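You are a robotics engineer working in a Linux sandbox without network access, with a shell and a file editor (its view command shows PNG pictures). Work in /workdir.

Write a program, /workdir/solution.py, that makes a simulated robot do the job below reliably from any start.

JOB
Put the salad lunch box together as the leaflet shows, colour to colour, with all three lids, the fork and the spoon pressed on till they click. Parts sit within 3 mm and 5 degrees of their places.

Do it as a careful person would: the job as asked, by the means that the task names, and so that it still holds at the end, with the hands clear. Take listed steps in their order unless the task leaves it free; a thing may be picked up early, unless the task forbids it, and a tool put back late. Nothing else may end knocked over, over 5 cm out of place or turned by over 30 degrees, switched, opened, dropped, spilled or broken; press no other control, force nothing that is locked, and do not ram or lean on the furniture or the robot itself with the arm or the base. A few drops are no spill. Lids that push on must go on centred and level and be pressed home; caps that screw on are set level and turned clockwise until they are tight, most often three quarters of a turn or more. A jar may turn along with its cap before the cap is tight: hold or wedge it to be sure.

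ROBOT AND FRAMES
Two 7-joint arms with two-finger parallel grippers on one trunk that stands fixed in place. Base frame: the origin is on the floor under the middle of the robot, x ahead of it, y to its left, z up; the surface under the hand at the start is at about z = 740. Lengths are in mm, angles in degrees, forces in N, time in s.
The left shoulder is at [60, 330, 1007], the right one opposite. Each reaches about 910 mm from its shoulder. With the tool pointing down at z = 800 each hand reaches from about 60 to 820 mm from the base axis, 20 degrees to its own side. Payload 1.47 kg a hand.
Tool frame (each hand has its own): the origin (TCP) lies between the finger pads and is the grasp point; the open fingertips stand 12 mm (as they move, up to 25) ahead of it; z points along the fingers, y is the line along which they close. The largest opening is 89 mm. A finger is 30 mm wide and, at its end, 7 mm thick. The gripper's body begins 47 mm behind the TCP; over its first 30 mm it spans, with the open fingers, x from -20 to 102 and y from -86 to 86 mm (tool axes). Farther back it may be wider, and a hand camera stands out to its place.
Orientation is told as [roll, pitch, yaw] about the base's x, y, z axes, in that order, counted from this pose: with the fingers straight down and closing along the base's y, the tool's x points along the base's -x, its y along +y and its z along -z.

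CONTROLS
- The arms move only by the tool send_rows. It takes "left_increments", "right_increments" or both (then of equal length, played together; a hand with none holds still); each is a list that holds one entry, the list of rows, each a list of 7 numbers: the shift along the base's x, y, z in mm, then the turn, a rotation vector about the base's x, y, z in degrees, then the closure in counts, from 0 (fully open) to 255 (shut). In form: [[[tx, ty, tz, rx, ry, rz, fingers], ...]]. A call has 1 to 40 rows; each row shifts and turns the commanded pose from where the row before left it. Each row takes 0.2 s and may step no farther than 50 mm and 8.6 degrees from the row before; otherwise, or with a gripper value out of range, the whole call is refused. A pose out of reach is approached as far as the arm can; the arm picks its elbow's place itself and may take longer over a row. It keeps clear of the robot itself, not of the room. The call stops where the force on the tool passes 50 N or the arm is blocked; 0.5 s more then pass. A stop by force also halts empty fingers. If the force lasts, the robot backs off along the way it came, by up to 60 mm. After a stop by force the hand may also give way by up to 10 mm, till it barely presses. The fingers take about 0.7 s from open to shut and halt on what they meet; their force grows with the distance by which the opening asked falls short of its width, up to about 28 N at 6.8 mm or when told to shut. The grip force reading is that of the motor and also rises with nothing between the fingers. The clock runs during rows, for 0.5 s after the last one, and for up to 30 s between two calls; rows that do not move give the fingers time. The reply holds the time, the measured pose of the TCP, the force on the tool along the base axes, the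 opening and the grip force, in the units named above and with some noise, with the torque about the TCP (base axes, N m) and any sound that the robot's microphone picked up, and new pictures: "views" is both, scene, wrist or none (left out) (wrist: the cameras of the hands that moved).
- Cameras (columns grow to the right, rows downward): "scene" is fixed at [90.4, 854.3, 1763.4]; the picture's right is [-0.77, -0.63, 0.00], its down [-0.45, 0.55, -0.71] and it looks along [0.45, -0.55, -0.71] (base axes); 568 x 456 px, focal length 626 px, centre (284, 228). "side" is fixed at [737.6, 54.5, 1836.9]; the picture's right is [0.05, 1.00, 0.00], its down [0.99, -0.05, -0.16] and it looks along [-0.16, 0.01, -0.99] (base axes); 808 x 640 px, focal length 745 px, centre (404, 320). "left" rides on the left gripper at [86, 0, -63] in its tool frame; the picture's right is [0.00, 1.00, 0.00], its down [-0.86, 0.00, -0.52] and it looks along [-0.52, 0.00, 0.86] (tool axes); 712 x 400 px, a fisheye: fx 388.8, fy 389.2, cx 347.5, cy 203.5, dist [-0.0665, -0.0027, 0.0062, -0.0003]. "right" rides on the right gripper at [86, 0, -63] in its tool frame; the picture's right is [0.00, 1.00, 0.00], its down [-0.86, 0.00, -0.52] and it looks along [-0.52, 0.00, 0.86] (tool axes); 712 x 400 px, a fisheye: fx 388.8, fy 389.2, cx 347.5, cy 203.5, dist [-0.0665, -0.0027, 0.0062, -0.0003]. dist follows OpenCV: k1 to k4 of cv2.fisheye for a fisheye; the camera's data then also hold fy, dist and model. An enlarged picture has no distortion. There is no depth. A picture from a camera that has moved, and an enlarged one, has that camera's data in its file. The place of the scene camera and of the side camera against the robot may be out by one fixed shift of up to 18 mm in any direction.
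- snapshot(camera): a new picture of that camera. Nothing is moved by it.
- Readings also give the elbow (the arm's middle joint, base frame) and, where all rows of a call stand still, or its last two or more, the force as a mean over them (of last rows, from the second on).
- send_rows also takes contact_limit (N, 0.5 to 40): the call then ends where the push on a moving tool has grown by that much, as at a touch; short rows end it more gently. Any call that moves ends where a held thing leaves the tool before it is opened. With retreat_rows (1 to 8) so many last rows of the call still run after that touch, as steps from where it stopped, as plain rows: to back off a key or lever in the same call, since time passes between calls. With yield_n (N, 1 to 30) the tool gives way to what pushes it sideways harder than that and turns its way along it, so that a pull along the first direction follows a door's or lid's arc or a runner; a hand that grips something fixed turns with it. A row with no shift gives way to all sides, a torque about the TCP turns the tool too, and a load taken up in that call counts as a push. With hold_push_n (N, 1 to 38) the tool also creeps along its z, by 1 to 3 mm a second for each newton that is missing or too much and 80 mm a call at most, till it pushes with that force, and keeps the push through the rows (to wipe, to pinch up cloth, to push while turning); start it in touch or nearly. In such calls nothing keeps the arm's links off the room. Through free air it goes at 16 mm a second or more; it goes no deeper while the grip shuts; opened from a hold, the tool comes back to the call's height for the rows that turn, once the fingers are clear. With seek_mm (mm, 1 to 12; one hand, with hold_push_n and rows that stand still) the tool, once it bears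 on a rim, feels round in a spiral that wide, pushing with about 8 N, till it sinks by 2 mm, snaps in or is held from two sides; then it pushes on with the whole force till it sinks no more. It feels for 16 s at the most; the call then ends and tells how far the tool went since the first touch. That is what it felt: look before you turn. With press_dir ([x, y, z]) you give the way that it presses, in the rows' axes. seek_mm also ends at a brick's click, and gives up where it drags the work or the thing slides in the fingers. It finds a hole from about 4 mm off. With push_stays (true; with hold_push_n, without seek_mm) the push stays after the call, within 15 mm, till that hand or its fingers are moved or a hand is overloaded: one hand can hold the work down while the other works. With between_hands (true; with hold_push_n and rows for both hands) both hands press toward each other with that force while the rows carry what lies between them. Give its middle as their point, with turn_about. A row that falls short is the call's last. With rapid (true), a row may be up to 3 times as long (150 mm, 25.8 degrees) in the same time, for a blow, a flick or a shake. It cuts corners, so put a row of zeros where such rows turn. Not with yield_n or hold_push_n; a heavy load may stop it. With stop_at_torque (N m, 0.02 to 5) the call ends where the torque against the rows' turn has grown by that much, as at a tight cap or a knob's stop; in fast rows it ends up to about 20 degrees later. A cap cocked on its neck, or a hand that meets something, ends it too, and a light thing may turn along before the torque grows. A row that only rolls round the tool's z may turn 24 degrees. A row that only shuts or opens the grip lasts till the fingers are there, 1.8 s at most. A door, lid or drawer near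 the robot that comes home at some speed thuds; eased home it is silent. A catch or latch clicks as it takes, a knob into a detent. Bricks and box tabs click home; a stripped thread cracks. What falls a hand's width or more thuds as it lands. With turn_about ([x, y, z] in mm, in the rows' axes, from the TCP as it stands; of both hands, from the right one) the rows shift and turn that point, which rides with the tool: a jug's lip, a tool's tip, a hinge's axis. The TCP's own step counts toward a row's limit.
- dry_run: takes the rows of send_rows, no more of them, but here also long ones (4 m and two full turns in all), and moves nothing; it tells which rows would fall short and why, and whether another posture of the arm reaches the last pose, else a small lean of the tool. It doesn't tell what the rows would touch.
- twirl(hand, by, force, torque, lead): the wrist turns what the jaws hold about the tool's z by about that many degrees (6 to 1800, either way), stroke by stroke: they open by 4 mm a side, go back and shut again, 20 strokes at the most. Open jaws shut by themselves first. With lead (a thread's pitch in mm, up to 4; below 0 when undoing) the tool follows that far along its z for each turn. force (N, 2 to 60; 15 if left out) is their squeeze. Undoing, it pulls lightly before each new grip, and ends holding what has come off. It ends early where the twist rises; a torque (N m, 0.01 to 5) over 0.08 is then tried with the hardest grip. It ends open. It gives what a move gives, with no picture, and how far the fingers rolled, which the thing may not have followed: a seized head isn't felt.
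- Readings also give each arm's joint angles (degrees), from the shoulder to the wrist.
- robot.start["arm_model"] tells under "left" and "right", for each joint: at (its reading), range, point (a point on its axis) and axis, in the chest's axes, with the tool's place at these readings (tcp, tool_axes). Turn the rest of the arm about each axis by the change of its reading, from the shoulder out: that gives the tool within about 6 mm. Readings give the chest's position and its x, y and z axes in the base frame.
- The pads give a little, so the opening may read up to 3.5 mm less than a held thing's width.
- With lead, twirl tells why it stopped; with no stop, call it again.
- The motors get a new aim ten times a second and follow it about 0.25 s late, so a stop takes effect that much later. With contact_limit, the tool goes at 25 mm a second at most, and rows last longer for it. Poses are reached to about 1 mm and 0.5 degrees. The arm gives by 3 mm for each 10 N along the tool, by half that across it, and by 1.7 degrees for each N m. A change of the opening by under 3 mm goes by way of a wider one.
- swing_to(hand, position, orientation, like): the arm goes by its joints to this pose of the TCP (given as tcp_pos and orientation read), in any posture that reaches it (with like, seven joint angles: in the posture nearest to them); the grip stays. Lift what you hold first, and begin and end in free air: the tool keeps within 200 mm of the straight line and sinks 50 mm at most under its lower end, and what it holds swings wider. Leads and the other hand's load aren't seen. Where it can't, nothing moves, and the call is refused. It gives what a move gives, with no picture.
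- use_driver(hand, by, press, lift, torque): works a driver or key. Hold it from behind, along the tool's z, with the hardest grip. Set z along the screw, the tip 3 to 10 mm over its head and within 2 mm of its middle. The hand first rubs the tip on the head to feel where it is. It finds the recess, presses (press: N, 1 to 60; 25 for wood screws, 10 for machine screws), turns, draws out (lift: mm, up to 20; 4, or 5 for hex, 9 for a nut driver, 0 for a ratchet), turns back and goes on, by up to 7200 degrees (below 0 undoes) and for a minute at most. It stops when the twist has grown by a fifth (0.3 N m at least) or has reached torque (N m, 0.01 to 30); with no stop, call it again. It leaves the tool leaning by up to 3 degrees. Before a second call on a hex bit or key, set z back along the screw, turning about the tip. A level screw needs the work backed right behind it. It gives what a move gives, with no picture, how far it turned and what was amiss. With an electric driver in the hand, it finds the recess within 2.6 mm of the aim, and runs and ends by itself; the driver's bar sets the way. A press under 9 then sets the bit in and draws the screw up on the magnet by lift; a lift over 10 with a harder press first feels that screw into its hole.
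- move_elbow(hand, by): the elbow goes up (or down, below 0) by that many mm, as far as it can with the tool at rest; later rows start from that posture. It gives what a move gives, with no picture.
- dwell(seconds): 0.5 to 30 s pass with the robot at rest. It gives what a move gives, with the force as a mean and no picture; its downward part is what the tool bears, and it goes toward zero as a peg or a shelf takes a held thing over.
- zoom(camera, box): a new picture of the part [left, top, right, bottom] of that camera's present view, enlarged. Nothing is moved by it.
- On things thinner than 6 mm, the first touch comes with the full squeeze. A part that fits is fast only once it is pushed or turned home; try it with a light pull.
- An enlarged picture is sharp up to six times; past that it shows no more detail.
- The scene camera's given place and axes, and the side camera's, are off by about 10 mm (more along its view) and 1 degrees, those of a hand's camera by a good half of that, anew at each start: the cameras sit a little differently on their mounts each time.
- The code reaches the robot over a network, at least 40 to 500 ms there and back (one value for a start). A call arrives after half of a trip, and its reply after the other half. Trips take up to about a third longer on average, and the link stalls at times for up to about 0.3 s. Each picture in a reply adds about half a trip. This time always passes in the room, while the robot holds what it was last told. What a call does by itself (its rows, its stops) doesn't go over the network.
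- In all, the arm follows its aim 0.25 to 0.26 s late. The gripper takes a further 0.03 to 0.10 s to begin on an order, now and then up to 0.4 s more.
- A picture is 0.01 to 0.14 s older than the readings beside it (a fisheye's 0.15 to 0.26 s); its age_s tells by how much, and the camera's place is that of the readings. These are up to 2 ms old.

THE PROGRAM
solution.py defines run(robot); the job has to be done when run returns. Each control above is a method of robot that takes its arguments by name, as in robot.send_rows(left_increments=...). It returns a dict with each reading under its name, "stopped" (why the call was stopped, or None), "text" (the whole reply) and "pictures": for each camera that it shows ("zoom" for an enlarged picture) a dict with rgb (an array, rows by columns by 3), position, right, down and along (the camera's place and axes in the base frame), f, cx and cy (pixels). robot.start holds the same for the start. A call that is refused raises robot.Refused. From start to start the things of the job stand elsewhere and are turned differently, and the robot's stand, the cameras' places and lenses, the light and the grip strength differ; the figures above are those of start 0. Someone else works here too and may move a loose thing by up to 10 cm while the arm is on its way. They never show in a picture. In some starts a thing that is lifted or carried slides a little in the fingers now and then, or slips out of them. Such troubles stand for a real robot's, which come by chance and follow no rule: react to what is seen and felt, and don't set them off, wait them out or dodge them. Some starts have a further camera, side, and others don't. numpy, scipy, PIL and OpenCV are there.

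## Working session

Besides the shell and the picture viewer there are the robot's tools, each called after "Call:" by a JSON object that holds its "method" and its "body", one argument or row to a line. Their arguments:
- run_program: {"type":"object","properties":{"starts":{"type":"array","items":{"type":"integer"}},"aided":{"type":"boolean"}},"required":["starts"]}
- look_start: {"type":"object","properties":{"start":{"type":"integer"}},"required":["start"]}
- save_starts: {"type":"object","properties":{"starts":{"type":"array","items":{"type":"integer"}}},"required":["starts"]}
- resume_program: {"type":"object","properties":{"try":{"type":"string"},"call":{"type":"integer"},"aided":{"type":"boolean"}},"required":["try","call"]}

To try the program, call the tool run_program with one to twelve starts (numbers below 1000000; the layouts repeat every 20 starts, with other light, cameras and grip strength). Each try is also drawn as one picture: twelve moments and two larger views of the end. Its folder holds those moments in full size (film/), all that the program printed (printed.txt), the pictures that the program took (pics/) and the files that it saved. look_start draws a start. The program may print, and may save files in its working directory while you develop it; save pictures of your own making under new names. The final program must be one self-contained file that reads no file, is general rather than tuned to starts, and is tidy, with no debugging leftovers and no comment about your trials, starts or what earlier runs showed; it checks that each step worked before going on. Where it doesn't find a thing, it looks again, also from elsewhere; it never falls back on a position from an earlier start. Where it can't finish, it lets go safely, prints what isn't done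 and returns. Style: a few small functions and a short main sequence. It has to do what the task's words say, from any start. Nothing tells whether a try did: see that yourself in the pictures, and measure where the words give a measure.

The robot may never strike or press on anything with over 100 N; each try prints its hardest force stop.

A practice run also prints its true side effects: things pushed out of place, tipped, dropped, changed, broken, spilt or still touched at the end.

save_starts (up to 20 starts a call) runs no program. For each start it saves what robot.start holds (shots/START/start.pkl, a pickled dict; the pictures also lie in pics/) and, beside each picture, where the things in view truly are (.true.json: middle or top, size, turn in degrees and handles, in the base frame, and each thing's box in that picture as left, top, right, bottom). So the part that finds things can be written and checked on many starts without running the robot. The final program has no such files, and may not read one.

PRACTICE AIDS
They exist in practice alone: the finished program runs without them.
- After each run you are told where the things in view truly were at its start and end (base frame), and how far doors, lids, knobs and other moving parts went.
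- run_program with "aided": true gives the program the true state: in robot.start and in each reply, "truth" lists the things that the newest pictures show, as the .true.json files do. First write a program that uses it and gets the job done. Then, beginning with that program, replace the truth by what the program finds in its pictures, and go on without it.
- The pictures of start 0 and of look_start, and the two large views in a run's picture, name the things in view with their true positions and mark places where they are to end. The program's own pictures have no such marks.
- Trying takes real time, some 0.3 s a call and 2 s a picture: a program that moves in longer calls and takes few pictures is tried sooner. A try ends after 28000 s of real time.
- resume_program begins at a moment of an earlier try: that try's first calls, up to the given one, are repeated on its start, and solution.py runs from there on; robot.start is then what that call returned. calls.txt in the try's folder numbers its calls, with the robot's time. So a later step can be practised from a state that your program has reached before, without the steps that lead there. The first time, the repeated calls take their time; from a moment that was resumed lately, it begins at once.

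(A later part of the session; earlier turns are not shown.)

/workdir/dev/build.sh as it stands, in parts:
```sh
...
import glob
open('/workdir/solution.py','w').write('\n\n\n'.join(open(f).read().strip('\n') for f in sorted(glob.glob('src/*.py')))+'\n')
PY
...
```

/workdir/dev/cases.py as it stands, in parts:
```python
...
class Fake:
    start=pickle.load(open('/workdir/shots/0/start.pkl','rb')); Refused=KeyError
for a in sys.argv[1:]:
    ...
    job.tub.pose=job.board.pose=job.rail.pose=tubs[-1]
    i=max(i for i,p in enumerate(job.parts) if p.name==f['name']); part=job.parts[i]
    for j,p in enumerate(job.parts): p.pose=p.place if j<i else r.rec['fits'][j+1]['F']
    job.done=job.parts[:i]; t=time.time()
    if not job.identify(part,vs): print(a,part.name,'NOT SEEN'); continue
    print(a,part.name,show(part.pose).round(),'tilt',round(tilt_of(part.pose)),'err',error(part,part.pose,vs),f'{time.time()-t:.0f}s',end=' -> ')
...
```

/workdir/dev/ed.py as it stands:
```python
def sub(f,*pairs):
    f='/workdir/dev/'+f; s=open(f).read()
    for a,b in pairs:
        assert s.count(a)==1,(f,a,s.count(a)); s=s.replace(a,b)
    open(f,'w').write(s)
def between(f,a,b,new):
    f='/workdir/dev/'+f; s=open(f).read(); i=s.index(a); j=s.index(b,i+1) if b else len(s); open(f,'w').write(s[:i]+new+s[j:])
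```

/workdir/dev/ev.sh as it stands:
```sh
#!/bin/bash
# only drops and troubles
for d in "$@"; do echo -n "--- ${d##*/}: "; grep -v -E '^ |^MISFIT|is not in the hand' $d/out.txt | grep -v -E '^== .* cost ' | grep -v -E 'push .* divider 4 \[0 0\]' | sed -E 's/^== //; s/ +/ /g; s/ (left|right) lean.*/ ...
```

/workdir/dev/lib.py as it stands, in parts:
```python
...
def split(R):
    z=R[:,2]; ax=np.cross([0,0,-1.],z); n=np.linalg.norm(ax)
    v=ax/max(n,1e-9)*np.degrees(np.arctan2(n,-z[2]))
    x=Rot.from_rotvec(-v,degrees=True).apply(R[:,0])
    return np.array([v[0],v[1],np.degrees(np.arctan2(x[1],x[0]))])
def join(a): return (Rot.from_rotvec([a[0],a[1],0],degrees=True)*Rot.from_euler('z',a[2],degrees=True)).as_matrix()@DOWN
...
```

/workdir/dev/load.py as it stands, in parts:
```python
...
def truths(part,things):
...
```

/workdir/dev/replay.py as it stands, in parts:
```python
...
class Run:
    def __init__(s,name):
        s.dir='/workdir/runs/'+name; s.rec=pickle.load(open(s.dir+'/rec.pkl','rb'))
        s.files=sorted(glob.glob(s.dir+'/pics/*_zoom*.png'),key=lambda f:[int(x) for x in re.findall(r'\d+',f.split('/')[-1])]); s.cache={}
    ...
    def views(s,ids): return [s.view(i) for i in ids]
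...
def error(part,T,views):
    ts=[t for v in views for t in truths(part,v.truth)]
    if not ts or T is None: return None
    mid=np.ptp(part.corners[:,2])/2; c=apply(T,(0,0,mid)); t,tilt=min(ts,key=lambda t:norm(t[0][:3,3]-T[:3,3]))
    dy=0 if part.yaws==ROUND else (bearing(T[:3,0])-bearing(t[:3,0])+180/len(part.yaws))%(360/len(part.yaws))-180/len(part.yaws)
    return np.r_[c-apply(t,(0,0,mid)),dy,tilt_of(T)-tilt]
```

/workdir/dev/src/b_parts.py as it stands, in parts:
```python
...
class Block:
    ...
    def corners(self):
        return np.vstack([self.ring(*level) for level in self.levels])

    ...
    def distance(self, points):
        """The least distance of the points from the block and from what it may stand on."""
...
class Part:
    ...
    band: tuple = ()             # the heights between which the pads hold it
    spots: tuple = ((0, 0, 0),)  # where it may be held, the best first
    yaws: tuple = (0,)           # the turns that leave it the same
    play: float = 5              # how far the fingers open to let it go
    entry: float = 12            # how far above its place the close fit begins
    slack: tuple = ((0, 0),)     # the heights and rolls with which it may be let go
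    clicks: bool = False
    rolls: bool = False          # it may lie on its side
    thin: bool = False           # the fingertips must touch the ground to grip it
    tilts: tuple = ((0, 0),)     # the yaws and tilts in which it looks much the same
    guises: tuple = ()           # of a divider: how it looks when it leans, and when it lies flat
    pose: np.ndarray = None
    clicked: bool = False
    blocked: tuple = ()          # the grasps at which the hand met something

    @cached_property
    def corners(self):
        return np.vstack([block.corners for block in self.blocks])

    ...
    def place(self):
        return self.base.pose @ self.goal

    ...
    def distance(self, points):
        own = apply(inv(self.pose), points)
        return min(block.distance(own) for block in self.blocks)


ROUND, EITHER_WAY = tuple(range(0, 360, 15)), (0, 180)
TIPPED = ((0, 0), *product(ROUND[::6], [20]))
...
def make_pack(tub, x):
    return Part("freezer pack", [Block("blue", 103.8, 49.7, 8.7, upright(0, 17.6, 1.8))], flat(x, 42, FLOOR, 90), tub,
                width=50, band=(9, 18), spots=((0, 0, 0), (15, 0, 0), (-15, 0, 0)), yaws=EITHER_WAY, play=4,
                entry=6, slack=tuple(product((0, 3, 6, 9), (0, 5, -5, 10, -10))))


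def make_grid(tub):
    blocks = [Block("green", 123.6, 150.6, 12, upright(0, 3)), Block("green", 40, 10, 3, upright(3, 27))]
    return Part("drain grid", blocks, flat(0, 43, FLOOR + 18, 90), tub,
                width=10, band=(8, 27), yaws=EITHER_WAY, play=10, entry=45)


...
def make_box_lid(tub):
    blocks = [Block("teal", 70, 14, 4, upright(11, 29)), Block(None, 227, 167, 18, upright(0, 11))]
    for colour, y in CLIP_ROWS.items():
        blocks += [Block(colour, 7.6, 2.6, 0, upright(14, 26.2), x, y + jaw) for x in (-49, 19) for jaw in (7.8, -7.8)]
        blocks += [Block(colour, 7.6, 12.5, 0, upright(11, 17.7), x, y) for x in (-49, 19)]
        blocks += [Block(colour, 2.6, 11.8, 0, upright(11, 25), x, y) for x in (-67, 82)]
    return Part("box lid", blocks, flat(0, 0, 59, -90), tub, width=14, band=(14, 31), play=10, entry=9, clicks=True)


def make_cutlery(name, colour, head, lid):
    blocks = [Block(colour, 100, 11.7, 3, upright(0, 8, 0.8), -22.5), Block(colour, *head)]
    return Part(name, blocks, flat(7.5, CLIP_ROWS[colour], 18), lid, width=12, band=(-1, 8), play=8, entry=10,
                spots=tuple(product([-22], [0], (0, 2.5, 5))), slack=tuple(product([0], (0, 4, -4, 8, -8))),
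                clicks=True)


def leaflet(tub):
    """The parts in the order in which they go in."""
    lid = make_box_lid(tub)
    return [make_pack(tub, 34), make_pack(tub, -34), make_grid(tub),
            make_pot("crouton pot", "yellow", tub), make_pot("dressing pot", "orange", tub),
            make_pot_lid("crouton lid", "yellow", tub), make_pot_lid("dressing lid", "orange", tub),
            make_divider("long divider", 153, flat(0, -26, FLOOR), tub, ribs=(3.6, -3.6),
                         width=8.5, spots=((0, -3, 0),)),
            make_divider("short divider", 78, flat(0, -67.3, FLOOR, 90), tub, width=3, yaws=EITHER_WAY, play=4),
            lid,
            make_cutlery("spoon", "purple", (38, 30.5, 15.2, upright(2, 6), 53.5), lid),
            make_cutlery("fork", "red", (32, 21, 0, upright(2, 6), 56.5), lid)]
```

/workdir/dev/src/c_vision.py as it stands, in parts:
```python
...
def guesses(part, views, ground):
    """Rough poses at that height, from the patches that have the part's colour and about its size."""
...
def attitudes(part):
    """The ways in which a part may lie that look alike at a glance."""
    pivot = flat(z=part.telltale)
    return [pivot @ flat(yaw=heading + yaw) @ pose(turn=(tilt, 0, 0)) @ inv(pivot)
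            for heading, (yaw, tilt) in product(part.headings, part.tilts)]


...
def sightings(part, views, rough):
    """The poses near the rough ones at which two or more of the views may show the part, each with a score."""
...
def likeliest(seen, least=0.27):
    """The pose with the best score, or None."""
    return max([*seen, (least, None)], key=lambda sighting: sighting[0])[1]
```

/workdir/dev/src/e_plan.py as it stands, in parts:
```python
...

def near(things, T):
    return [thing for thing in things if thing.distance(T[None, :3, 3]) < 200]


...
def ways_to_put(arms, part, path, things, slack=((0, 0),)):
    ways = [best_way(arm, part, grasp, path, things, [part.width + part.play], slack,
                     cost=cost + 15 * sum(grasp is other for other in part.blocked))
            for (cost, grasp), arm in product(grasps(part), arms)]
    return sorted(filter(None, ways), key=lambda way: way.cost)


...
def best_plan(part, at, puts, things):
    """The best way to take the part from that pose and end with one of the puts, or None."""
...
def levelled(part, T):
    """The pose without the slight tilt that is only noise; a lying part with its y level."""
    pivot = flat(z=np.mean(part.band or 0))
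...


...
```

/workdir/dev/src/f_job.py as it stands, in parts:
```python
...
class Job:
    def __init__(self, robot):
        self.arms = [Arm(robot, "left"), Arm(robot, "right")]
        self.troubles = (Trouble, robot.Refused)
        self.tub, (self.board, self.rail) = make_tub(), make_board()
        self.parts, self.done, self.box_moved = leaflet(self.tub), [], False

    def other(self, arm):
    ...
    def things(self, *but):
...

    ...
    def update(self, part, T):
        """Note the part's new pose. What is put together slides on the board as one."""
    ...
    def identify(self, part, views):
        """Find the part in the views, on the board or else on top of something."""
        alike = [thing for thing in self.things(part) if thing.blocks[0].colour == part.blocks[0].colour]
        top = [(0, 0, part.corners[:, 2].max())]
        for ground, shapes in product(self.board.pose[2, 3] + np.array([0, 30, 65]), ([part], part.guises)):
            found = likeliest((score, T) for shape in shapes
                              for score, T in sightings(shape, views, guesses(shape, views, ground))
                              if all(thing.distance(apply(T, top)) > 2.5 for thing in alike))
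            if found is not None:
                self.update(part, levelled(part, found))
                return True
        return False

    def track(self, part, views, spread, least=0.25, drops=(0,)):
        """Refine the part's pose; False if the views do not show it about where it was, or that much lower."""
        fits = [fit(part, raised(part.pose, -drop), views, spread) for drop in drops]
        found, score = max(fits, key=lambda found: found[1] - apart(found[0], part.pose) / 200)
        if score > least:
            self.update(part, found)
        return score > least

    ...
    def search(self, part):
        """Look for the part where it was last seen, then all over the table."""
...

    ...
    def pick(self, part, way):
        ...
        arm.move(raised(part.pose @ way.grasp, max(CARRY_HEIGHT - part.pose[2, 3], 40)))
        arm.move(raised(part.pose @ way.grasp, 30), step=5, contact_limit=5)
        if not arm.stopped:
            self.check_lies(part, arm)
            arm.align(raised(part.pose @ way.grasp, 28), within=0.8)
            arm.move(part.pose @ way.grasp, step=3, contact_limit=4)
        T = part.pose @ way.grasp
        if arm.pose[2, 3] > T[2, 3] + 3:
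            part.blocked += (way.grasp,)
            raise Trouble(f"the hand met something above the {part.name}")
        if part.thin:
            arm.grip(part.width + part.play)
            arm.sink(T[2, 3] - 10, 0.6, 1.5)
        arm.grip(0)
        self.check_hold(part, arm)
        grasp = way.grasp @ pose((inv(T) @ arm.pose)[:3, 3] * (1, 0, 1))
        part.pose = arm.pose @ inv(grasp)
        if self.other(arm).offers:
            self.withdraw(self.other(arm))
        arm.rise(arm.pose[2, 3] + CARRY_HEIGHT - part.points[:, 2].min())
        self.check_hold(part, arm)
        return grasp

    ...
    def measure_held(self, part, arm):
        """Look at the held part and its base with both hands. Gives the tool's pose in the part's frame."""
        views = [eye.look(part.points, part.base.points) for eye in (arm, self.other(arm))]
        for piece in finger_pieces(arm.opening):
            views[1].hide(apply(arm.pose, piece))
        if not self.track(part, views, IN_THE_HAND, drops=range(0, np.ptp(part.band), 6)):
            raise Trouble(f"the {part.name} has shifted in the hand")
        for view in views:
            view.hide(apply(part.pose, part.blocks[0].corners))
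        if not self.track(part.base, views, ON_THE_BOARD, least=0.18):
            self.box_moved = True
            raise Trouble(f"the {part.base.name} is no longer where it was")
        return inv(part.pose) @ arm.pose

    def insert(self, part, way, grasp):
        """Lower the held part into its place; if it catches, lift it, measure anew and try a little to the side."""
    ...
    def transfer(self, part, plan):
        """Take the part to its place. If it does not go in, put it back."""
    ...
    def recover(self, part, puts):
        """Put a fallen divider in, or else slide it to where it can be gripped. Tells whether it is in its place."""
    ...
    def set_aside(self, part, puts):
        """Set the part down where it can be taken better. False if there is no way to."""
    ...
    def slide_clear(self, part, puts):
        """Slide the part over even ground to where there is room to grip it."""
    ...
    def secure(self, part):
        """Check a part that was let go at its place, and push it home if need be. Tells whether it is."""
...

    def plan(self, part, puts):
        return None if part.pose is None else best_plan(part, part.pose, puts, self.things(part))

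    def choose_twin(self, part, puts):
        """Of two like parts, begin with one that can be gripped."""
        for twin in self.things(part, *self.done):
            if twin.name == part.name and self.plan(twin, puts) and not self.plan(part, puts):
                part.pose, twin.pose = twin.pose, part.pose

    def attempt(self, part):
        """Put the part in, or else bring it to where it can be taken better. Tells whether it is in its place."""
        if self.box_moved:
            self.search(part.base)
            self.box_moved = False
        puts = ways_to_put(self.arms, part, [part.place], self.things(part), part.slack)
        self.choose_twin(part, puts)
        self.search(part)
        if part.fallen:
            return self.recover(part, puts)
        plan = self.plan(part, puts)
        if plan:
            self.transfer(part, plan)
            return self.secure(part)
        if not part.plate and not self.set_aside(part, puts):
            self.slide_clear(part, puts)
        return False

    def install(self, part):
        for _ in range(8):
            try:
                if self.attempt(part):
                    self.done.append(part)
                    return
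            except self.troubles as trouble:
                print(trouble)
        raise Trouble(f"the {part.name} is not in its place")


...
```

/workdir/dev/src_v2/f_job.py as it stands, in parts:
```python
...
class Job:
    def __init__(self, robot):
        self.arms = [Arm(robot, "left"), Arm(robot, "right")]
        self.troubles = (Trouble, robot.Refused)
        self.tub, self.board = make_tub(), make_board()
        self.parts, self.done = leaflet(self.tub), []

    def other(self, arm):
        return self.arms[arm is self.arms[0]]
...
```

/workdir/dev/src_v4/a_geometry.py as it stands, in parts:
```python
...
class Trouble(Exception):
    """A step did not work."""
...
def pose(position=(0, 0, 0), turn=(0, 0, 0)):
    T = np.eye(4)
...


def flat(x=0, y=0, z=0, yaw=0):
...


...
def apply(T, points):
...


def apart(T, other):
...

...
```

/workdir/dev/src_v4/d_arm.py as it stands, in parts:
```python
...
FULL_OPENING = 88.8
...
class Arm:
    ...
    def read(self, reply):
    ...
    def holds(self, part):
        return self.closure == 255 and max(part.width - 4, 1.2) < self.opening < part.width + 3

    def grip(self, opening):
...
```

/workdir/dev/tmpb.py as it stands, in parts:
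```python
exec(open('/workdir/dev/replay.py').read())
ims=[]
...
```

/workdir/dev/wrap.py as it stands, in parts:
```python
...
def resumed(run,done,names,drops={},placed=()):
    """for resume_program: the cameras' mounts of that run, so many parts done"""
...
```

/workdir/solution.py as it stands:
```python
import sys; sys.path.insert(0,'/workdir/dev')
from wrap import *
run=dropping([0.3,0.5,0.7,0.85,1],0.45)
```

```bash
cd /workdir/dev; cat > tmpa.py <<'EOF'
from ed import *
sub('src/d_arm.py',('''        return self.closure == 255 and max(part.width - 4, 1.2) < self.opening < part.width + 3
''','''        asked = FULL_OPENING * (1 - self.closure / 255)
        return max(part.width - 4, asked + 1.2) < self.opening < part.width + 3
'''))
sub('src/b_parts.py',
('must touch the ground to grip it','must touch the ground to grip it, and squeeze gently'),
('''width=50, band=(9, 18), spots=((0, 0, 0), (15, 0, 0), (-15, 0, 0)), yaws=EITHER_WAY, play=4,
                entry=6, slack=tuple(product((0, 3, 6, 9), (0, 5, -5, 10, -10))))''',
'''width=50, band=(9, 18), spots=tuple(product((0, 15, -15, 32, -32), [0], [0])), yaws=EITHER_WAY, play=4,
                entry=6, slack=tuple(product((0, 3, 6, 9), (0, 5, -5, 10, -10))), tilts=(*TIPPED, (90, 50), (270, 50)))'''),
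('yaws=EITHER_WAY, play=10, entry=45)','yaws=EITHER_WAY, play=10, entry=45, tilts=TIPPED)'),
('''    return Part("box lid", blocks, flat(0, 0, 59, -90), tub, width=14, band=(14, 31), play=10, entry=9, clicks=True)''',
'''    return Part("box lid", blocks, flat(0, 0, 59, -90), tub,
                width=14, band=(14, 31), play=10, entry=9, clicks=True, tilts=TIPPED)'''),
('''spots=tuple(product([-22], [0], (0, 2.5, 5))), slack=tuple(product([0], (0, 4, -4, 8, -8))),
                clicks=True)''','''spots=(*product([-22], [0], (0, 2.5, 5)), (-62, 0, 3), (20, 0, 3)),
                slack=tuple(product([0], (0, 4, -4, 8, -8))), clicks=True)'''),
('# the yaws and tilts in which it looks much the same','# about which bearings, and how far, it may be found tilted'))
sub('src/c_vision.py',('''    return [pivot @ flat(yaw=heading + yaw) @ pose(turn=(tilt, 0, 0)) @ inv(pivot)
            for heading, (yaw, tilt) in product(part.headings, part.tilts)]''','''    return [pivot @ flat(yaw=heading + about) @ pose(turn=(tilt, 0, 0)) @ flat(yaw=-about) @ inv(pivot)
            for heading, (about, tilt) in product(part.headings, part.tilts)]'''))
sub('src/f_job.py',('        arm.grip(0)\n        self.check_hold','        arm.grip(part.width - 3.5 if part.thin else 0)\n        self.check_hold'),
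('''        self.parts, self.done, self.box_moved = leaflet(self.tub), [], False
''','''        self.parts, self.done = leaflet(self.tub), []
        self.doubted = []  # things that may have been moved since they were seen
'''),
('            self.box_moved = True\n','            self.doubted.append(part.base)\n'),
('''            part.blocked += (way.grasp,)
''','''            part.blocked += (way.grasp,)
            self.doubted += near(self.things(part, self.tub, self.board, self.rail, *self.done), T, 130)
'''))
sub('src/e_plan.py',('def near(things, T):','def near(things, T, within=200):'),('< 200]','< within]'))
between('src/f_job.py','    def plan(self','    def install','''    def plan(self, part, puts):
        return None if part.pose is None else best_plan(part, part.pose, puts, self.things(part))

    def swap_twins(self, part, puts):
        """Of two like parts, begin with the other if that one can be gripped, unless this one lies in the way."""
        for twin in self.things(part, *self.done):
            if twin.name == part.name and self.plan(twin, puts) and apart(part.pose, part.place) > 90:
                part.pose, twin.pose = twin.pose, part.pose
                return True
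        return False

    def attempt(self, part):
        """Put the part in, or else bring it to where it can be taken better. Tells whether it is in its place."""
        while self.doubted:
            self.search(self.doubted.pop())
        self.search(part)
        puts = ways_to_put(self.arms, part, [part.place], self.things(part), part.slack)
        if part.fallen:
            return self.recover(part, puts)
        plan = self.plan(part, puts)
        if plan:
            self.transfer(part, plan)
            return self.secure(part)
        if part.plate:
            raise Trouble(f"there is no way to take the {part.name}")
        if not self.swap_twins(part, puts) and not self.set_aside(part, puts):
            self.slide_clear(part, puts)
        return False

''')
sub('src/f_job.py',('for _ in range(8):','for _ in range(10):'))
sub('cases.py',("i=max(i for i,p in enumerate(job.parts) if p.name==f['name'])","i=[i for i,p in enumerate(job.parts) if p.name==f['name']][-(int(k)>20)]"),
("    job.done=job.parts[:i]; t=time.time()","""    job.done=job.parts[:i]; t=time.time()
    if i==0: job.parts[1].pose=min([T for T,_ in truths(part,vs[0].truth)],key=lambda T:min(apart(T,r.rec['fits'][j]['F']) for j in (1,2)))"""))
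EOF
python3 tmpa.py; grep -A25 'DROPPED drain' ../runs/024_start172/out.txt | grep -m1 rec;  python3 cases.py 024_161:16 024_162:100 024_163:16 024_175:26 024_172:34 024_160:16
```

```text
 rec30 drain grid [672. 202. 761.   0.   0.  49.] err [ 16.3   6.6 -57.3] yaw 0.3 tilt 0.0/0 0.2s
024_161:16 freezer pack [662. 347. 752.   0.   0.  10.] tilt 0 err [-0.41 -0.33 -0.22  0.39  0.  ] 2s -> pick left [628. 341. 785.  -0. -10.  10.] direct 32 5s
024_162:100 spoon [687.  78. 822.   0.   0. -98.] tilt 0 err [ 0.73 -0.11  0.39 -0.37  0.  ] 2s -> there is no way to take the spoon 39s
024_163:16 freezer pack [741.  65. 787. -10.  43. 134.] tilt 44 err [ 4.9  -3.93 -9.32  0.46 -9.31] 5s -> pick left [739.  59. 832.  10. -43. -46.] direct 27 4s
024_175:26 freezer pack [658.  23. 768.  -2. -10.   9.] tilt 11 err [ 0.12 -0.33  0.16 -0.04 -0.43] 2s -> pick right [650.  22. 801.  -2. -20.   9.] direct 31 11s
024_172:34 drain grid [646. 192. 756.   2. -11.  48.] tilt 11 err [-11.5   -5.52 -61.9   -0.79  10.73] 3s -> push (5, (np.float64(6.123233995736766e-15), np.float64(100.0))) 4s
024_160:16 freezer pack NOT SEEN
```

```bash
cd /workdir/dev; cat > tmpa.py <<'EOF'
from ed import *
between('src/f_job.py','        top = [(0, 0, part.corners','    def track(','''        top, seen = [(0, 0, part.corners[:, 2].max())], []
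        for shapes, height in product(([part], part.guises), (0, 22, 44, 66)):
            for shape in shapes:
                seen += [(score, T) for score, T in sightings(shape, views, guesses(shape, views, self.level + height))
                         if all(thing.distance(apply(T, top)) > 2.5 for thing in alike)]
            if likeliest(seen, least=0.42) is not None:
                break
        found = likeliest(seen)
        if found is not None:
            self.update(part, levelled(part, found))
        return found is not None

''')
sub('src/f_job.py',('self.level + height','ground'),('shapes, height in product(([part], part.guises), (0, 22, 44, 66))','shapes, ground in product(([part], part.guises), self.board.pose[2, 3] + np.arange(0, 70, 22))'))
EOF
python3 tmpa.py
cat > reid.py <<'EOF'
"""identify again in all recorded close inspections; print those that are off"""
exec(open('/workdir/dev/replay.py').read())
from multiprocessing import Pool
cv2.setNumThreads(1)
class Fake:
    start=pickle.load(open('/workdir/shots/0/start.pkl','rb')); Refused=KeyError
def one(d):
    r=Run(d.split('/')[-1]); O=[]; n=0
    for k,f in enumerate(r.rec['fits']):
        if f['T'] is None and f['name']!='tub' and (len(f['views'])==3)==(sys.argv[2]=='close') and (len(sys.argv)<4 or sys.argv[3] in f['name']):
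            vs=r.views(f['views']); job=Job(Fake); job.tub.pose=job.board.pose=flat(*r.rec['fits'][0]['F'][:2,3],752)
            part=next(p for p in job.parts if p.name==f['name'])
            if 'lid' in part.name and part.yaws==ROUND:
                pot=next(p for p in job.parts if p.name==part.name.replace('lid','pot')); pot.pose=next((T for v in vs for T,_ in truths(pot,v.truth)),None)
            if part.name=='short divider':
                pot=job.parts[7]; pot.pose=next((T for v in vs for T,_ in truths(pot,v.truth)),None)
            old=error(part,f['F'],vs); ok=job.identify(part,vs); e=error(part,part.pose,vs); n+=1
            bad=lambda e:e is None or norm(e[:3])>3.5 or abs(e[3])>3 or abs(e[4])>(12 if part.plate else 4)
            if bad(e)!=bad(old) or (e is None)!=(old is None): O.append(f"{d[-12:]} {k} {part.name} old {None if old is None else old.round()} new {None if e is None else e.round()}")
            if len(r.cache)>30: r.cache.clear()
    return O,n
R=Pool(2).map(one,sorted(glob.glob('/workdir/runs/'+sys.argv[1])),1)
print('\n'.join(sum([o for o,n in R],[])),'\nof',sum(n for o,n in R))
EOF
export OMP_NUM_THREADS=1 OPENBLAS_NUM_THREADS=1; time timeout 570 python3 reid.py '02[23]_*' close
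```

```text
real	9m30.015s
user	0m0.435s
sys	0m0.097s
```

```bash
cd /workdir/dev; pkill -f reid.py; export OMP_NUM_THREADS=1 OPENBLAS_NUM_THREADS=1; time python3 reid.py '022_*' close > /tmp/reid1.txt 2>&1; time python3 reid.py '022_start13*' far > /tmp/reid2.txt 2>&1; cat /tmp/reid1.txt /tmp/reid2.txt | cut -c1-150
```

```text
022_start138 72 long divider old None new [  0.   3.   3.  -0. -24.]
022_start138 78 long divider old None new [ -2.   2.   3. -48.  -9.]
022_start138 82 long divider old [-0. -0. -0. -0.  1.] new None 
of 170
022_start130 2 freezer pack old [ 0. -0. -1.  0.  4.] new [-0.  0. -1. -0.  0.]
022_start133 6 crouton lid old [174. 283.  -5.   0.   1.] new [-0. -0. -0.  0.  0.]
022_start133 9 short divider old [ 4. -0. -0. -0.  9.] new [ 2. -0. -0.  0.  0.]
022_start138 1 freezer pack old [ 0. -0.  1. -0.  2.] new [ 1.  0.  0. -0.  5.]
022_start138 2 freezer pack old [ 0.  0.  0. -0.  1.] new [ 1.  0.  0. -0.  5.]
022_start138 76 long divider old None new [ -2.   2.   2. -48. -10.] 
of 75
real	3m13.088s
user	5m43.727s
sys	0m2.356s

real	4m10.938s
user	7m41.018s
sys	0m2.505s
```

```bash
cd /workdir/dev; cat > mkresume.py <<'EOF'
"""writes a solution.py that goes on after the last test drop of each of these runs"""
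import sys,re
ORDER=['freezer pack','freezer pack','drain grid','crouton pot','dressing pot','crouton lid','dressing lid','long divider','short divider','box lid','spoon','fork']
C={}
for a in sys.argv[1:]:
    d=a.replace('_','_start'); t=open(f'/workdir/runs/{d}/out.txt').read(); i=t.rindex('DROPPED'); name=re.match(r'DROPPED (.*) [\d(]',t[i:])[1]
    j=t.index('is not in the hand',i); call,time=re.findall(r'# (\d+) \S+ \S (\S+)',t[:j])[-1]
    done=ORDER.index(name)+(name=='freezer pack' and 'MISFIT freezer' in t[:i]); C[float(time)]=(d,done,[name]); print(d,call,name,done)
open('/workdir/solution.py','w').write(f'''import sys; sys.path.insert(0,'/workdir/dev')
from wrap import *
C={C}
def run(robot): resumed(*C[min(C,key=lambda t:abs(t-robot.start['t']))])(robot)
''')
EOF
python3 mkresume.py 023_153 023_140 023_142 024_168 024_163 024_175; cat ../solution.py
```

```text
023_start153 326 crouton pot 3
023_start140 341 crouton pot 3
023_start142 645 long divider 7
024_start168 594 short divider 8
024_start163 109 freezer pack 0
024_start175 178 freezer pack 1
import sys; sys.path.insert(0,'/workdir/dev')
from wrap import *
C={568.7: ('023_start153', 3, ['crouton pot']), 547.0: ('023_start140', 3, ['crouton pot']), 1115.3: ('023_start142', 7, ['long divider']), 957.5: ('024_start168', 8, ['short divider']), 192.2: ('024_start163', 0, ['freezer pack']), 276.6: ('024_start175', 1, ['freezer pack'])}
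def run(robot): resumed(*C[min(C,key=lambda t:abs(t-robot.start['t']))])(robot)
```

Call:
{"method": "resume_program", "body": {
  "try": "023_start153",
  "call": 326,
  "aided": true
}}

```text
start 153: the program ran to its end; ended at 742 s after 83 calls; force stops 0; side effects: none; picture: runs/025_start153/film.png
truly, at the start (base frame, mm): freezer pack middle [752.0, 132.0, 761.0], turned 0.0 degrees; freezer pack middle [733.0, 223.0, 761.0], turned -14.0 degrees; drain grid middle [570.0, 286.0, 765.0], turned 38.0 degrees; long divider middle [729.0, -200.0, 778.0], turned -90.0 degrees; short divider middle [717.0, 327.0, 778.0], turned 0.0 degrees; dressing pot middle [606.0, 133.0, 774.0], turned 25.0 degrees; crouton pot middle [450.0, 45.0, 762.0], turned -61.0 degrees; dressing lid middle [452.0, -54.0, 747.0], turned -139.0 degrees; crouton lid middle [592.0, -389.0, 759.0], turned 152.0 degrees; lunch box lid middle [725.0, -369.0, 767.0], turned 91.0 degrees; lunch fork middle [529.0, -1.0, 764.0], turned -90.0 degrees; lunch spoon middle [529.0, -181.0, 764.0], turned -90.0 degrees; lunch board middle [667.0, -38.0, 759.0], turned -90.0 degrees; lunch tub middle [727.0, -38.0, 785.0], turned -90.0 degrees
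truly, at the end (base frame, mm): freezer pack middle [694.0, 3.0, 765.0], turned -90.0 degrees; freezer pack middle [760.0, 3.0, 765.0], turned -90.0 degrees; drain grid middle [727.0, 5.0, 787.0], turned -90.0 degrees; long divider middle [729.0, -200.0, 778.0], turned -90.0 degrees; short divider middle [717.0, 327.0, 778.0], turned 0.0 degrees; dressing pot middle [606.0, 133.0, 774.0], turned 25.0 degrees; crouton pot middle [767.0, -106.0, 778.0], turned -57.0 degrees; dressing lid middle [452.0, -54.0, 747.0], turned -139.0 degrees; crouton lid middle [592.0, -389.0, 759.0], turned 152.0 degrees; lunch box lid middle [725.0, -369.0, 767.0], turned 91.0 degrees; lunch fork middle [529.0, -1.0, 764.0], turned -90.0 degrees; lunch spoon middle [529.0, -181.0, 764.0], turned -90.0 degrees; lunch tub middle [727.0, -38.0, 785.0], turned -90.0 degrees; lunch board middle [667.0, -38.0, 759.0], turned -90.0 degrees; lunch leaflet middle [957.0, -38.0, 873.0], turned -90.0 degrees; red striped towel middle [655.0, 581.0, 759.0], its own corners [[630.0, 669.0, 753.0], [564.0, 549.0, 741.0], [642.0, 473.0, 742.0], [828.0, 621.0, 742.0]], 31% lying open
```

Call:
{"method": "resume_program", "body": {
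  "try": "023_start140",
  "call": 341,
  "aided": true
}}

```text
start 140: the program ran to its end; ended at 613 s after 44 calls; force stops 0; side effects: none; picture: runs/026_start140/film.png
truly, at the start (base frame, mm): freezer pack middle [752.0, 282.0, 761.0], turned 0.0 degrees; freezer pack middle [735.0, 384.0, 761.0], turned -160.0 degrees; drain grid middle [557.0, 412.0, 765.0], turned 34.0 degrees; long divider middle [729.0, -50.0, 778.0], turned -90.0 degrees; short divider middle [717.0, 477.0, 778.0], turned 0.0 degrees; dressing pot middle [447.0, 238.0, 762.0], turned -23.0 degrees; crouton pot middle [602.0, 228.0, 774.0], turned 104.0 degrees; dressing lid middle [429.0, 72.0, 747.0], turned 62.0 degrees; crouton lid middle [461.0, -18.0, 747.0], turned 59.0 degrees; lunch box lid middle [667.0, -286.0, 767.0], turned 152.0 degrees; lunch fork middle [529.0, 149.0, 764.0], turned -90.0 degrees; lunch spoon middle [529.0, -31.0, 764.0], turned -90.0 degrees; lunch board middle [667.0, 112.0, 759.0], turned -90.0 degrees; lunch tub middle [727.0, 112.0, 785.0], turned -90.0 degrees
truly, at the end (base frame, mm): freezer pack middle [694.0, 153.0, 765.0], turned -90.0 degrees; freezer pack middle [762.0, 153.0, 765.0], turned 91.0 degrees; drain grid middle [729.0, 155.0, 787.0], turned -90.0 degrees; long divider middle [729.0, -50.0, 778.0], turned -90.0 degrees; short divider middle [717.0, 477.0, 778.0], turned 0.0 degrees; dressing pot middle [447.0, 238.0, 762.0], turned -23.0 degrees; crouton pot middle [766.0, 45.0, 778.0], turned 90.0 degrees; dressing lid middle [429.0, 72.0, 747.0], turned 62.0 degrees; crouton lid middle [461.0, -18.0, 747.0], turned 59.0 degrees; lunch box lid middle [667.0, -286.0, 767.0], turned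 152.0 degrees; lunch fork middle [529.0, 149.0, 764.0], turned -90.0 degrees; lunch spoon middle [529.0, -31.0, 764.0], turned -90.0 degrees; lunch tub middle [727.0, 112.0, 785.0], turned -90.0 degrees; lunch board middle [667.0, 112.0, 759.0], turned -90.0 degrees; lunch leaflet middle [952.0, 118.0, 873.0], turned -89.0 degrees
```

Call:
{"method": "resume_program", "body": {
  "try": "023_start142",
  "call": 645,
  "aided": true
}}

```text
start 142: the program ran to its end; ended at 1239 s after 50 calls; force stops 0; side effects: none; picture: runs/027_start142/film.png
truly, at the start (base frame, mm): freezer pack middle [702.0, 282.0, 761.0], turned 0.0 degrees; freezer pack middle [702.0, 364.0, 761.0], turned 0.0 degrees; drain grid middle [539.0, 474.0, 765.0], turned -19.0 degrees; long divider middle [679.0, -49.0, 778.0], turned -90.0 degrees; short divider middle [667.0, 477.0, 778.0], turned 0.0 degrees; dressing pot middle [710.0, 432.0, 774.0], turned -167.0 degrees; crouton pot middle [428.0, 159.0, 762.0], turned -81.0 degrees; dressing lid middle [388.0, 43.0, 747.0], turned -38.0 degrees; crouton lid middle [484.0, 293.0, 759.0], turned 159.0 degrees; lunch box lid middle [623.0, -281.0, 767.0], turned 147.0 degrees; lunch fork middle [479.0, 149.0, 764.0], turned -90.0 degrees; lunch spoon middle [479.0, -30.0, 764.0], turned -90.0 degrees; lunch board middle [617.0, 112.0, 759.0], turned -90.0 degrees; lunch tub middle [677.0, 112.0, 785.0], turned -90.0 degrees
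truly, at the end (base frame, mm): freezer pack middle [642.0, 153.0, 765.0], turned -90.0 degrees; freezer pack middle [710.0, 153.0, 765.0], turned -90.0 degrees; drain grid middle [677.0, 155.0, 787.0], turned -90.0 degrees; long divider middle [677.0, 82.0, 782.0], turned -90.0 degrees; short divider middle [667.0, 477.0, 778.0], turned 0.0 degrees; dressing pot middle [639.0, 43.0, 778.0], turned 146.0 degrees; crouton pot middle [717.0, 44.0, 778.0], turned -88.0 degrees; dressing lid middle [639.0, 43.0, 797.0], turned -43.0 degrees; crouton lid middle [717.0, 44.0, 797.0], turned 36.0 degrees; lunch box lid middle [623.0, -281.0, 767.0], turned 147.0 degrees; lunch fork middle [479.0, 150.0, 764.0], turned -90.0 degrees; lunch spoon middle [479.0, -30.0, 764.0], turned -90.0 degrees; lunch tub middle [677.0, 111.0, 785.0], turned -90.0 degrees; lunch board middle [617.0, 112.0, 759.0], turned -90.0 degrees; lunch leaflet middle [907.0, 69.0, 873.0], turned -91.0 degrees
```

Call:
{"method": "resume_program", "body": {
  "try": "024_start168",
  "call": 594,
  "aided": true
}}

```text
start 168: the program ran to its end; ended at 1920 s after 661 calls; force stops 0; side effects: none; picture: runs/028_start168/film.png
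truly, at the start (base frame, mm): freezer pack middle [695.0, 254.0, 761.0], turned 52.0 degrees; freezer pack middle [544.0, 255.0, 761.0], turned -16.0 degrees; drain grid middle [553.0, 447.0, 765.0], turned -75.0 degrees; long divider middle [679.0, -100.0, 778.0], turned -90.0 degrees; short divider middle [667.0, 427.0, 778.0], turned 0.0 degrees; dressing pot middle [407.0, 236.0, 762.0], turned -169.0 degrees; crouton pot middle [406.0, -86.0, 762.0], turned -37.0 degrees; dressing lid middle [560.0, -92.0, 759.0], turned 176.0 degrees; crouton lid middle [470.0, -204.0, 759.0], turned -163.0 degrees; lunch box lid middle [646.0, -353.0, 767.0], turned -70.0 degrees; lunch fork middle [479.0, 99.0, 764.0], turned -90.0 degrees; lunch spoon middle [479.0, -81.0, 764.0], turned -90.0 degrees; lunch board middle [617.0, 62.0, 759.0], turned -90.0 degrees; lunch tub middle [677.0, 62.0, 785.0], turned -90.0 degrees
truly, at the end (base frame, mm): freezer pack middle [643.0, 104.0, 765.0], turned -90.0 degrees; freezer pack middle [709.0, 105.0, 765.0], turned -90.0 degrees; drain grid middle [676.0, 106.0, 787.0], turned -90.0 degrees; long divider middle [676.0, 33.0, 782.0], turned -90.0 degrees; short divider middle [636.0, 289.0, 753.0], turned -7.0 degrees; dressing pot middle [639.0, -6.0, 778.0], turned 173.0 degrees; crouton pot middle [717.0, -5.0, 778.0], turned -33.0 degrees; dressing lid middle [639.0, -6.0, 797.0], turned 136.0 degrees; crouton lid middle [717.0, -5.0, 797.0], turned -58.0 degrees; lunch box lid middle [646.0, -353.0, 767.0], turned -70.0 degrees; lunch fork middle [478.0, 99.0, 764.0], turned -90.0 degrees; lunch spoon middle [478.0, -81.0, 764.0], turned -90.0 degrees; lunch tub middle [677.0, 62.0, 785.0], turned -90.0 degrees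; lunch board middle [616.0, 62.0, 759.0], turned -90.0 degrees; lunch leaflet middle [901.0, 76.0, 873.0], turned -90.0 degrees
```

Call:
{"method": "resume_program", "body": {
  "try": "024_start163",
  "call": 109,
  "aided": true
}}

```text
start 163: the program ran to its end; ended at 628 s after 246 calls; force stops 0; side effects: none; picture: runs/029_start163/film.png
truly, at the start (base frame, mm): freezer pack middle [702.0, 182.0, 761.0], turned 0.0 degrees; freezer pack middle [702.0, 264.0, 761.0], turned 0.0 degrees; drain grid middle [506.0, 327.0, 765.0], turned -175.0 degrees; long divider middle [679.0, -150.0, 778.0], turned -90.0 degrees; short divider middle [667.0, 377.0, 778.0], turned 0.0 degrees; dressing pot middle [409.0, -89.0, 762.0], turned 54.0 degrees; crouton pot middle [412.0, 109.0, 762.0], turned 28.0 degrees; dressing lid middle [549.0, 157.0, 759.0], turned -4.0 degrees; crouton lid middle [542.0, -88.0, 759.0], turned -90.0 degrees; lunch box lid middle [632.0, -347.0, 767.0], turned -32.0 degrees; lunch fork middle [479.0, 49.0, 764.0], turned -90.0 degrees; lunch spoon middle [479.0, -131.0, 764.0], turned -90.0 degrees; lunch board middle [617.0, 12.0, 759.0], turned -90.0 degrees; lunch tub middle [677.0, 12.0, 785.0], turned -90.0 degrees
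truly, at the end (base frame, mm): freezer pack middle [718.0, 10.0, 769.0], turned -105.0 degrees; freezer pack middle [645.0, 55.0, 765.0], turned -90.0 degrees; drain grid middle [506.0, 327.0, 765.0], turned -175.0 degrees; long divider middle [679.0, -150.0, 778.0], turned -90.0 degrees; short divider middle [667.0, 377.0, 778.0], turned 0.0 degrees; dressing pot middle [409.0, -89.0, 762.0], turned 54.0 degrees; crouton pot middle [412.0, 109.0, 762.0], turned 28.0 degrees; dressing lid middle [549.0, 157.0, 759.0], turned -4.0 degrees; crouton lid middle [542.0, -88.0, 759.0], turned -90.0 degrees; lunch box lid middle [632.0, -347.0, 767.0], turned -32.0 degrees; lunch fork middle [479.0, 49.0, 764.0], turned -90.0 degrees; lunch spoon middle [479.0, -131.0, 764.0], turned -90.0 degrees; lunch tub middle [678.0, 13.0, 785.0], turned -91.0 degrees; lunch board middle [617.0, 12.0, 759.0], turned -90.0 degrees; lunch leaflet middle [900.0, 111.0, 873.0], turned -90.0 degrees
```

Call:
{"method": "resume_program", "body": {
  "try": "024_start175",
  "call": 178,
  "aided": true
}}

```text
start 175: the program ran to its end; ended at 406 s after 102 calls; force stops 0; side effects: none; picture: runs/030_start175/film.png
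truly, at the start (base frame, mm): freezer pack middle [702.0, 132.0, 761.0], turned 0.0 degrees; freezer pack middle [702.0, 214.0, 761.0], turned 0.0 degrees; drain grid middle [455.0, 269.0, 765.0], turned -151.0 degrees; long divider middle [679.0, -200.0, 778.0], turned -90.0 degrees; short divider middle [667.0, 327.0, 778.0], turned 0.0 degrees; dressing pot middle [516.0, 123.0, 774.0], turned 93.0 degrees; crouton pot middle [544.0, 50.0, 774.0], turned -82.0 degrees; dressing lid middle [398.0, -135.0, 747.0], turned -46.0 degrees; crouton lid middle [395.0, 53.0, 747.0], turned -40.0 degrees; lunch box lid middle [645.0, -436.0, 767.0], turned -54.0 degrees; lunch fork middle [479.0, -1.0, 764.0], turned -90.0 degrees; lunch spoon middle [479.0, -181.0, 764.0], turned -90.0 degrees; lunch board middle [617.0, -38.0, 759.0], turned -90.0 degrees; lunch tub middle [677.0, -38.0, 785.0], turned -90.0 degrees
truly, at the end (base frame, mm): freezer pack middle [710.0, 4.0, 765.0], turned -90.0 degrees; freezer pack middle [644.0, 4.0, 765.0], turned 90.0 degrees; drain grid middle [455.0, 269.0, 765.0], turned -151.0 degrees; long divider middle [679.0, -200.0, 778.0], turned -90.0 degrees; short divider middle [667.0, 327.0, 778.0], turned 0.0 degrees; dressing pot middle [516.0, 123.0, 774.0], turned 93.0 degrees; crouton pot middle [544.0, 50.0, 774.0], turned -82.0 degrees; dressing lid middle [398.0, -135.0, 747.0], turned -46.0 degrees; crouton lid middle [395.0, 53.0, 747.0], turned -40.0 degrees; lunch box lid middle [645.0, -436.0, 767.0], turned -54.0 degrees; lunch fork middle [479.0, -1.0, 764.0], turned -90.0 degrees; lunch spoon middle [479.0, -181.0, 764.0], turned -90.0 degrees; lunch tub middle [677.0, -38.0, 785.0], turned -90.0 degrees; lunch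 board middle [617.0, -38.0, 759.0], turned -90.0 degrees; lunch leaflet middle [905.0, -30.0, 873.0], turned -87.0 degrees; red striped towel middle [605.0, 582.0, 759.0], its own corners [[580.0, 669.0, 753.0], [514.0, 549.0, 741.0], [592.0, 473.0, 742.0], [778.0, 621.0, 742.0]], 31% lying open
```

```bash
cd /workdir/dev; ./ev.sh ../runs/02[5-9]_* ../runs/030_*
```

```text
--- 025_start153: set down crouton pot;
--- 026_start140: 
--- 027_start142: 
--- 028_start168: the short divider is not in its place;
--- 029_start163: 8 the freezer pack is no longer where it was;set down freezer pack;the freezer pack has shifted in the hand;set down freezer pack;the freezer pack has shifted in the hand;the freezer pack is not in its place;
--- 030_start175: 
```

```bash
cd /workdir/runs; for d in 025_start153 026_start140 027_start142; do grep -v '^   #' $d/out.txt | sed -E 's/ +/ /g' | grep -E '^==|^ rec|MISFIT|v\[[0-9]+, [0-9]+, ' | grep -v tub | cut -c1-140; done; grep -v '^   #' 028_start168/out.txt | sed -E 's/ +/ /g' | cut -c1-130 | head -8; grep -A4 "'contact_limit': 1.5" 028_start168/out.txt | sed -E 's/ M \[[^]]*\]//; s/ q \[[^]]*\]//; s/ +/ /g' | cut -c1-150 | head -11;  grep -v '^   #' 029_start163/out.txt | sed -E 's/ +/ /g' | cut -c1-130 | tail -22 | head -16
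```

```text
 rec1 crouton pot [329. 46. 783. 180. -1. -10.] err [-0.6 0.7 -1.1] yaw 0.0 tilt 179.1/180 3.4s
== set down crouton pot left lean 120 [492. 62. 760. 0. -87. -0.]
 rec4 crouton pot [494. 60. 761. -0. -89. 0.] err [ 0.6 -0.4 0.6] yaw 0.0 tilt 89.5/87 3.7s
== crouton pot right cost 48 lean 50 put [ 0. 0. 0. -45.]
 fit9 crouton pot v[12, 13, 14] s=0.67 d=[ 1.4 0. 0.2 0.2 0.1 -0. ] err [ 0.1 -0.1 0. ] yaw 0.0 tilt 0.2/0
MISFIT crouton pot [1.1 0.2 0. ] False
 rec1 crouton pot [604. 213. 752. 0. 0. 78.] err [ 0.3 0.3 -0. ] yaw 0.0 tilt 0.0/0 1.7s
== crouton pot left cost 12 lean 20 put [ 0. 0. 0. -30.]
 fit6 crouton pot v[7, 8, 9] s=0.72 d=[-0.2 0.1 0.5 -0.2 -0.4 -0.1] err [ 0.2 -0.8 0.3] yaw 0.0 tilt 0.5/0
MISFIT crouton pot [0.4 0.5 0. ] False
 rec1 long divider [677. -47. 758. 25. 0. -0.] err [-0.8 -1. 1.9] yaw -0.0 tilt 24.9/25 34.4s
== long divider right cost 10 lean 20 put [0. 0. 0. 0.]
== push long divider 4 [0 0]
MISFIT felt [0.4]
 rec1 short divider [611. 286. 754. 90. 1. 90.] err [0.5 0.3 0.9] yaw -1.3 tilt 90.2/90 1.5s
 fit2 short divider v[3] s=0.53 d=[ 0.2 0.1 0.4 0. -0.1 0.1] PLATE [([636.0, 286.0, 753.0], -179.0, 90)]
 fit3 short divider v[4] s=0.50 d=[-0.7 0.4 -0.1 0. -0.3 -0. ] PLATE [([636.0, 286.0, 753.0], -179.0, 90)]
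the short divider is not in the hand
 rec4 short divider [610. 287. 755. 90. 0. 89.] err [-0.1 0.3 1.6] yaw 6.4 tilt 90.4/90 5.7s
 rec5 short divider [610. 287. 754. 90. -0. 89.] err [-0. 0.4 1.3] yaw 6.4 tilt 90.1/90 1.4s
 fit6 short divider v[20] s=0.58 d=[-0.2 0. 0.4 0. -0.3 0.1] PLATE [([636.0, 286.0, 753.0], -7.0, 90)]
 fit7 short divider v[21] s=0.52 d=[ 0.5 0.2 -0.2 -0. -0. 0.1] PLATE [([636.0, 286.0, 753.0], -7.0, 90)]
 # 27 send l 993.6 [635.7, 252.6, 774.0] [0.2, 0.7, 89.8] F [0.2, -0.3, -0.1] w 56.9 0.0 {'contact_limit': 1.5} stopped in row 8 (left hand): LIMIT
 # 28 send l 994.8 [636.8, 252.8, 776.1] [0.2, 0.7, 89.8] F [-0.39, -0.11, 2.4] w 50.5 4.9 
 # 29 send l 996.0 [636.0, 253.0, 779.6] [0.1, 0.7, 89.8] F [-0.1, -1.0, 0.5] w 48.7 0.0 stopped in row 3 (left hand): the held thing left the tool; t
 # 30 send l 997.2 [635.8, 253.1, 779.1] [0.2, 0.7, 89.8] F [-0.22, 0.25, 0.0] w 56.8 0.1 
 # 31 send l 1000.1 [636.1, 252.8, 939.9] [0.2, 0.7, 89.8] F [-0.7, -0.1, -0.1] w 56.8 0.0 
--
 # 98 send l 1098.9 [635.9, 250.5, 774.0] [0.4, -0.3, 89.5] F [-0.1, -0.5, 0.8] w 56.8 0.1 {'contact_limit': 1.5} stopped in row 8 (left hand): LIMIT
 # 99 send l 1100.2 [637.1, 250.6, 776.4] [0.3, -0.3, 89.5] F [0.47, 0.17, 2.34] w 49.9 4.0 
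 # 100 send l 1101.5 [636.6, 251.1, 782.8] [0.2, -0.3, 89.5] F [-0.3, -0.7, 0.8] w 48.8 0.1 stopped in row 4 (left hand): the held thing left the tool
 # 101 send l 1102.7 [635.7, 250.9, 781.4] [0.4, -0.3, 89.5] F [-0.13, -0.13, -0.05] w 56.9 0.0 
 # 102 send l 1105.5 [636.4, 251.1, 939.0] [0.4, -0.3, 89.5] F [0.2, 0.0, -0.5] w 56.9 0.1 
 fit18 freezer pack v[35] s=0.29 d=[-0.1 -0.8 0.3 0. -0.1 0. ] err [ 2. 0.9 -2.8] yaw 0.6 tilt 48.8/53
 fit19 freezer pack v[36] s=0.27 d=[ 0.6 0. 0.3 -0.1 0.1 -0.3] err [ 2.1 0.7 -2.3] yaw 0.3 tilt 48.7/53
 fit20 freezer pack v[37, 38] s=0.23 d=[1. 0.2 2.9 0. 1.8 0.1] err [-0.1 0.2 0.2] yaw 0.5 tilt 10.1/19
== set down freezer pack left lean 0 [739. 71. 794. 25. -43. -46.]
the freezer pack has shifted in the hand
 rec21 freezer pack [738. 71. 796. -29. 43. 135.] err [ 0.7 0.5 -1.5] yaw 0.1 tilt 50.4/52 3.2s
== freezer pack left cost 20 lean 0 put [ 4. 10. 0. 180.]
 fit22 freezer pack v[42] s=0.32 d=[ 0.6 0.3 -0. -0.1 0.1 -0.1] err [ 0.3 0.5 -2.1] yaw -0.1 tilt 50.6/52
 fit23 freezer pack v[43] s=0.42 d=[ 0.5 0.6 0.3 0. 0. -0.2] err [ 0.5 0.8 -1.3] yaw -0.2 tilt 50.6/52
 fit24 freezer pack v[44, 45] s=0.17 d=[-1.1 0.1 -2.4 0. -0.4 0.1] err [ 1.7 -6.9 11.5] yaw -2.9 tilt 10.0/20
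== set down freezer pack left lean 0 [738. 71. 796. 30. -43. -45.]
the freezer pack has shifted in the hand
the freezer pack is not in its place
 rec25 freezer pack [702. 264. 753. 0. 0. 180.] err [ 0.1 -0.4 0.6] yaw -0.1 tilt 0.0/0 0.7s
== freezer pack left cost 18 lean 0 put [ 8. -5. 0. 180.]
 fit26 freezer pack v[49] s=0.47 d=[-0.1 -0.4 -0.2 0. 0.1 0.1] err [0.2 0.1 0.4] yaw -0.0 tilt 0.1/0
```

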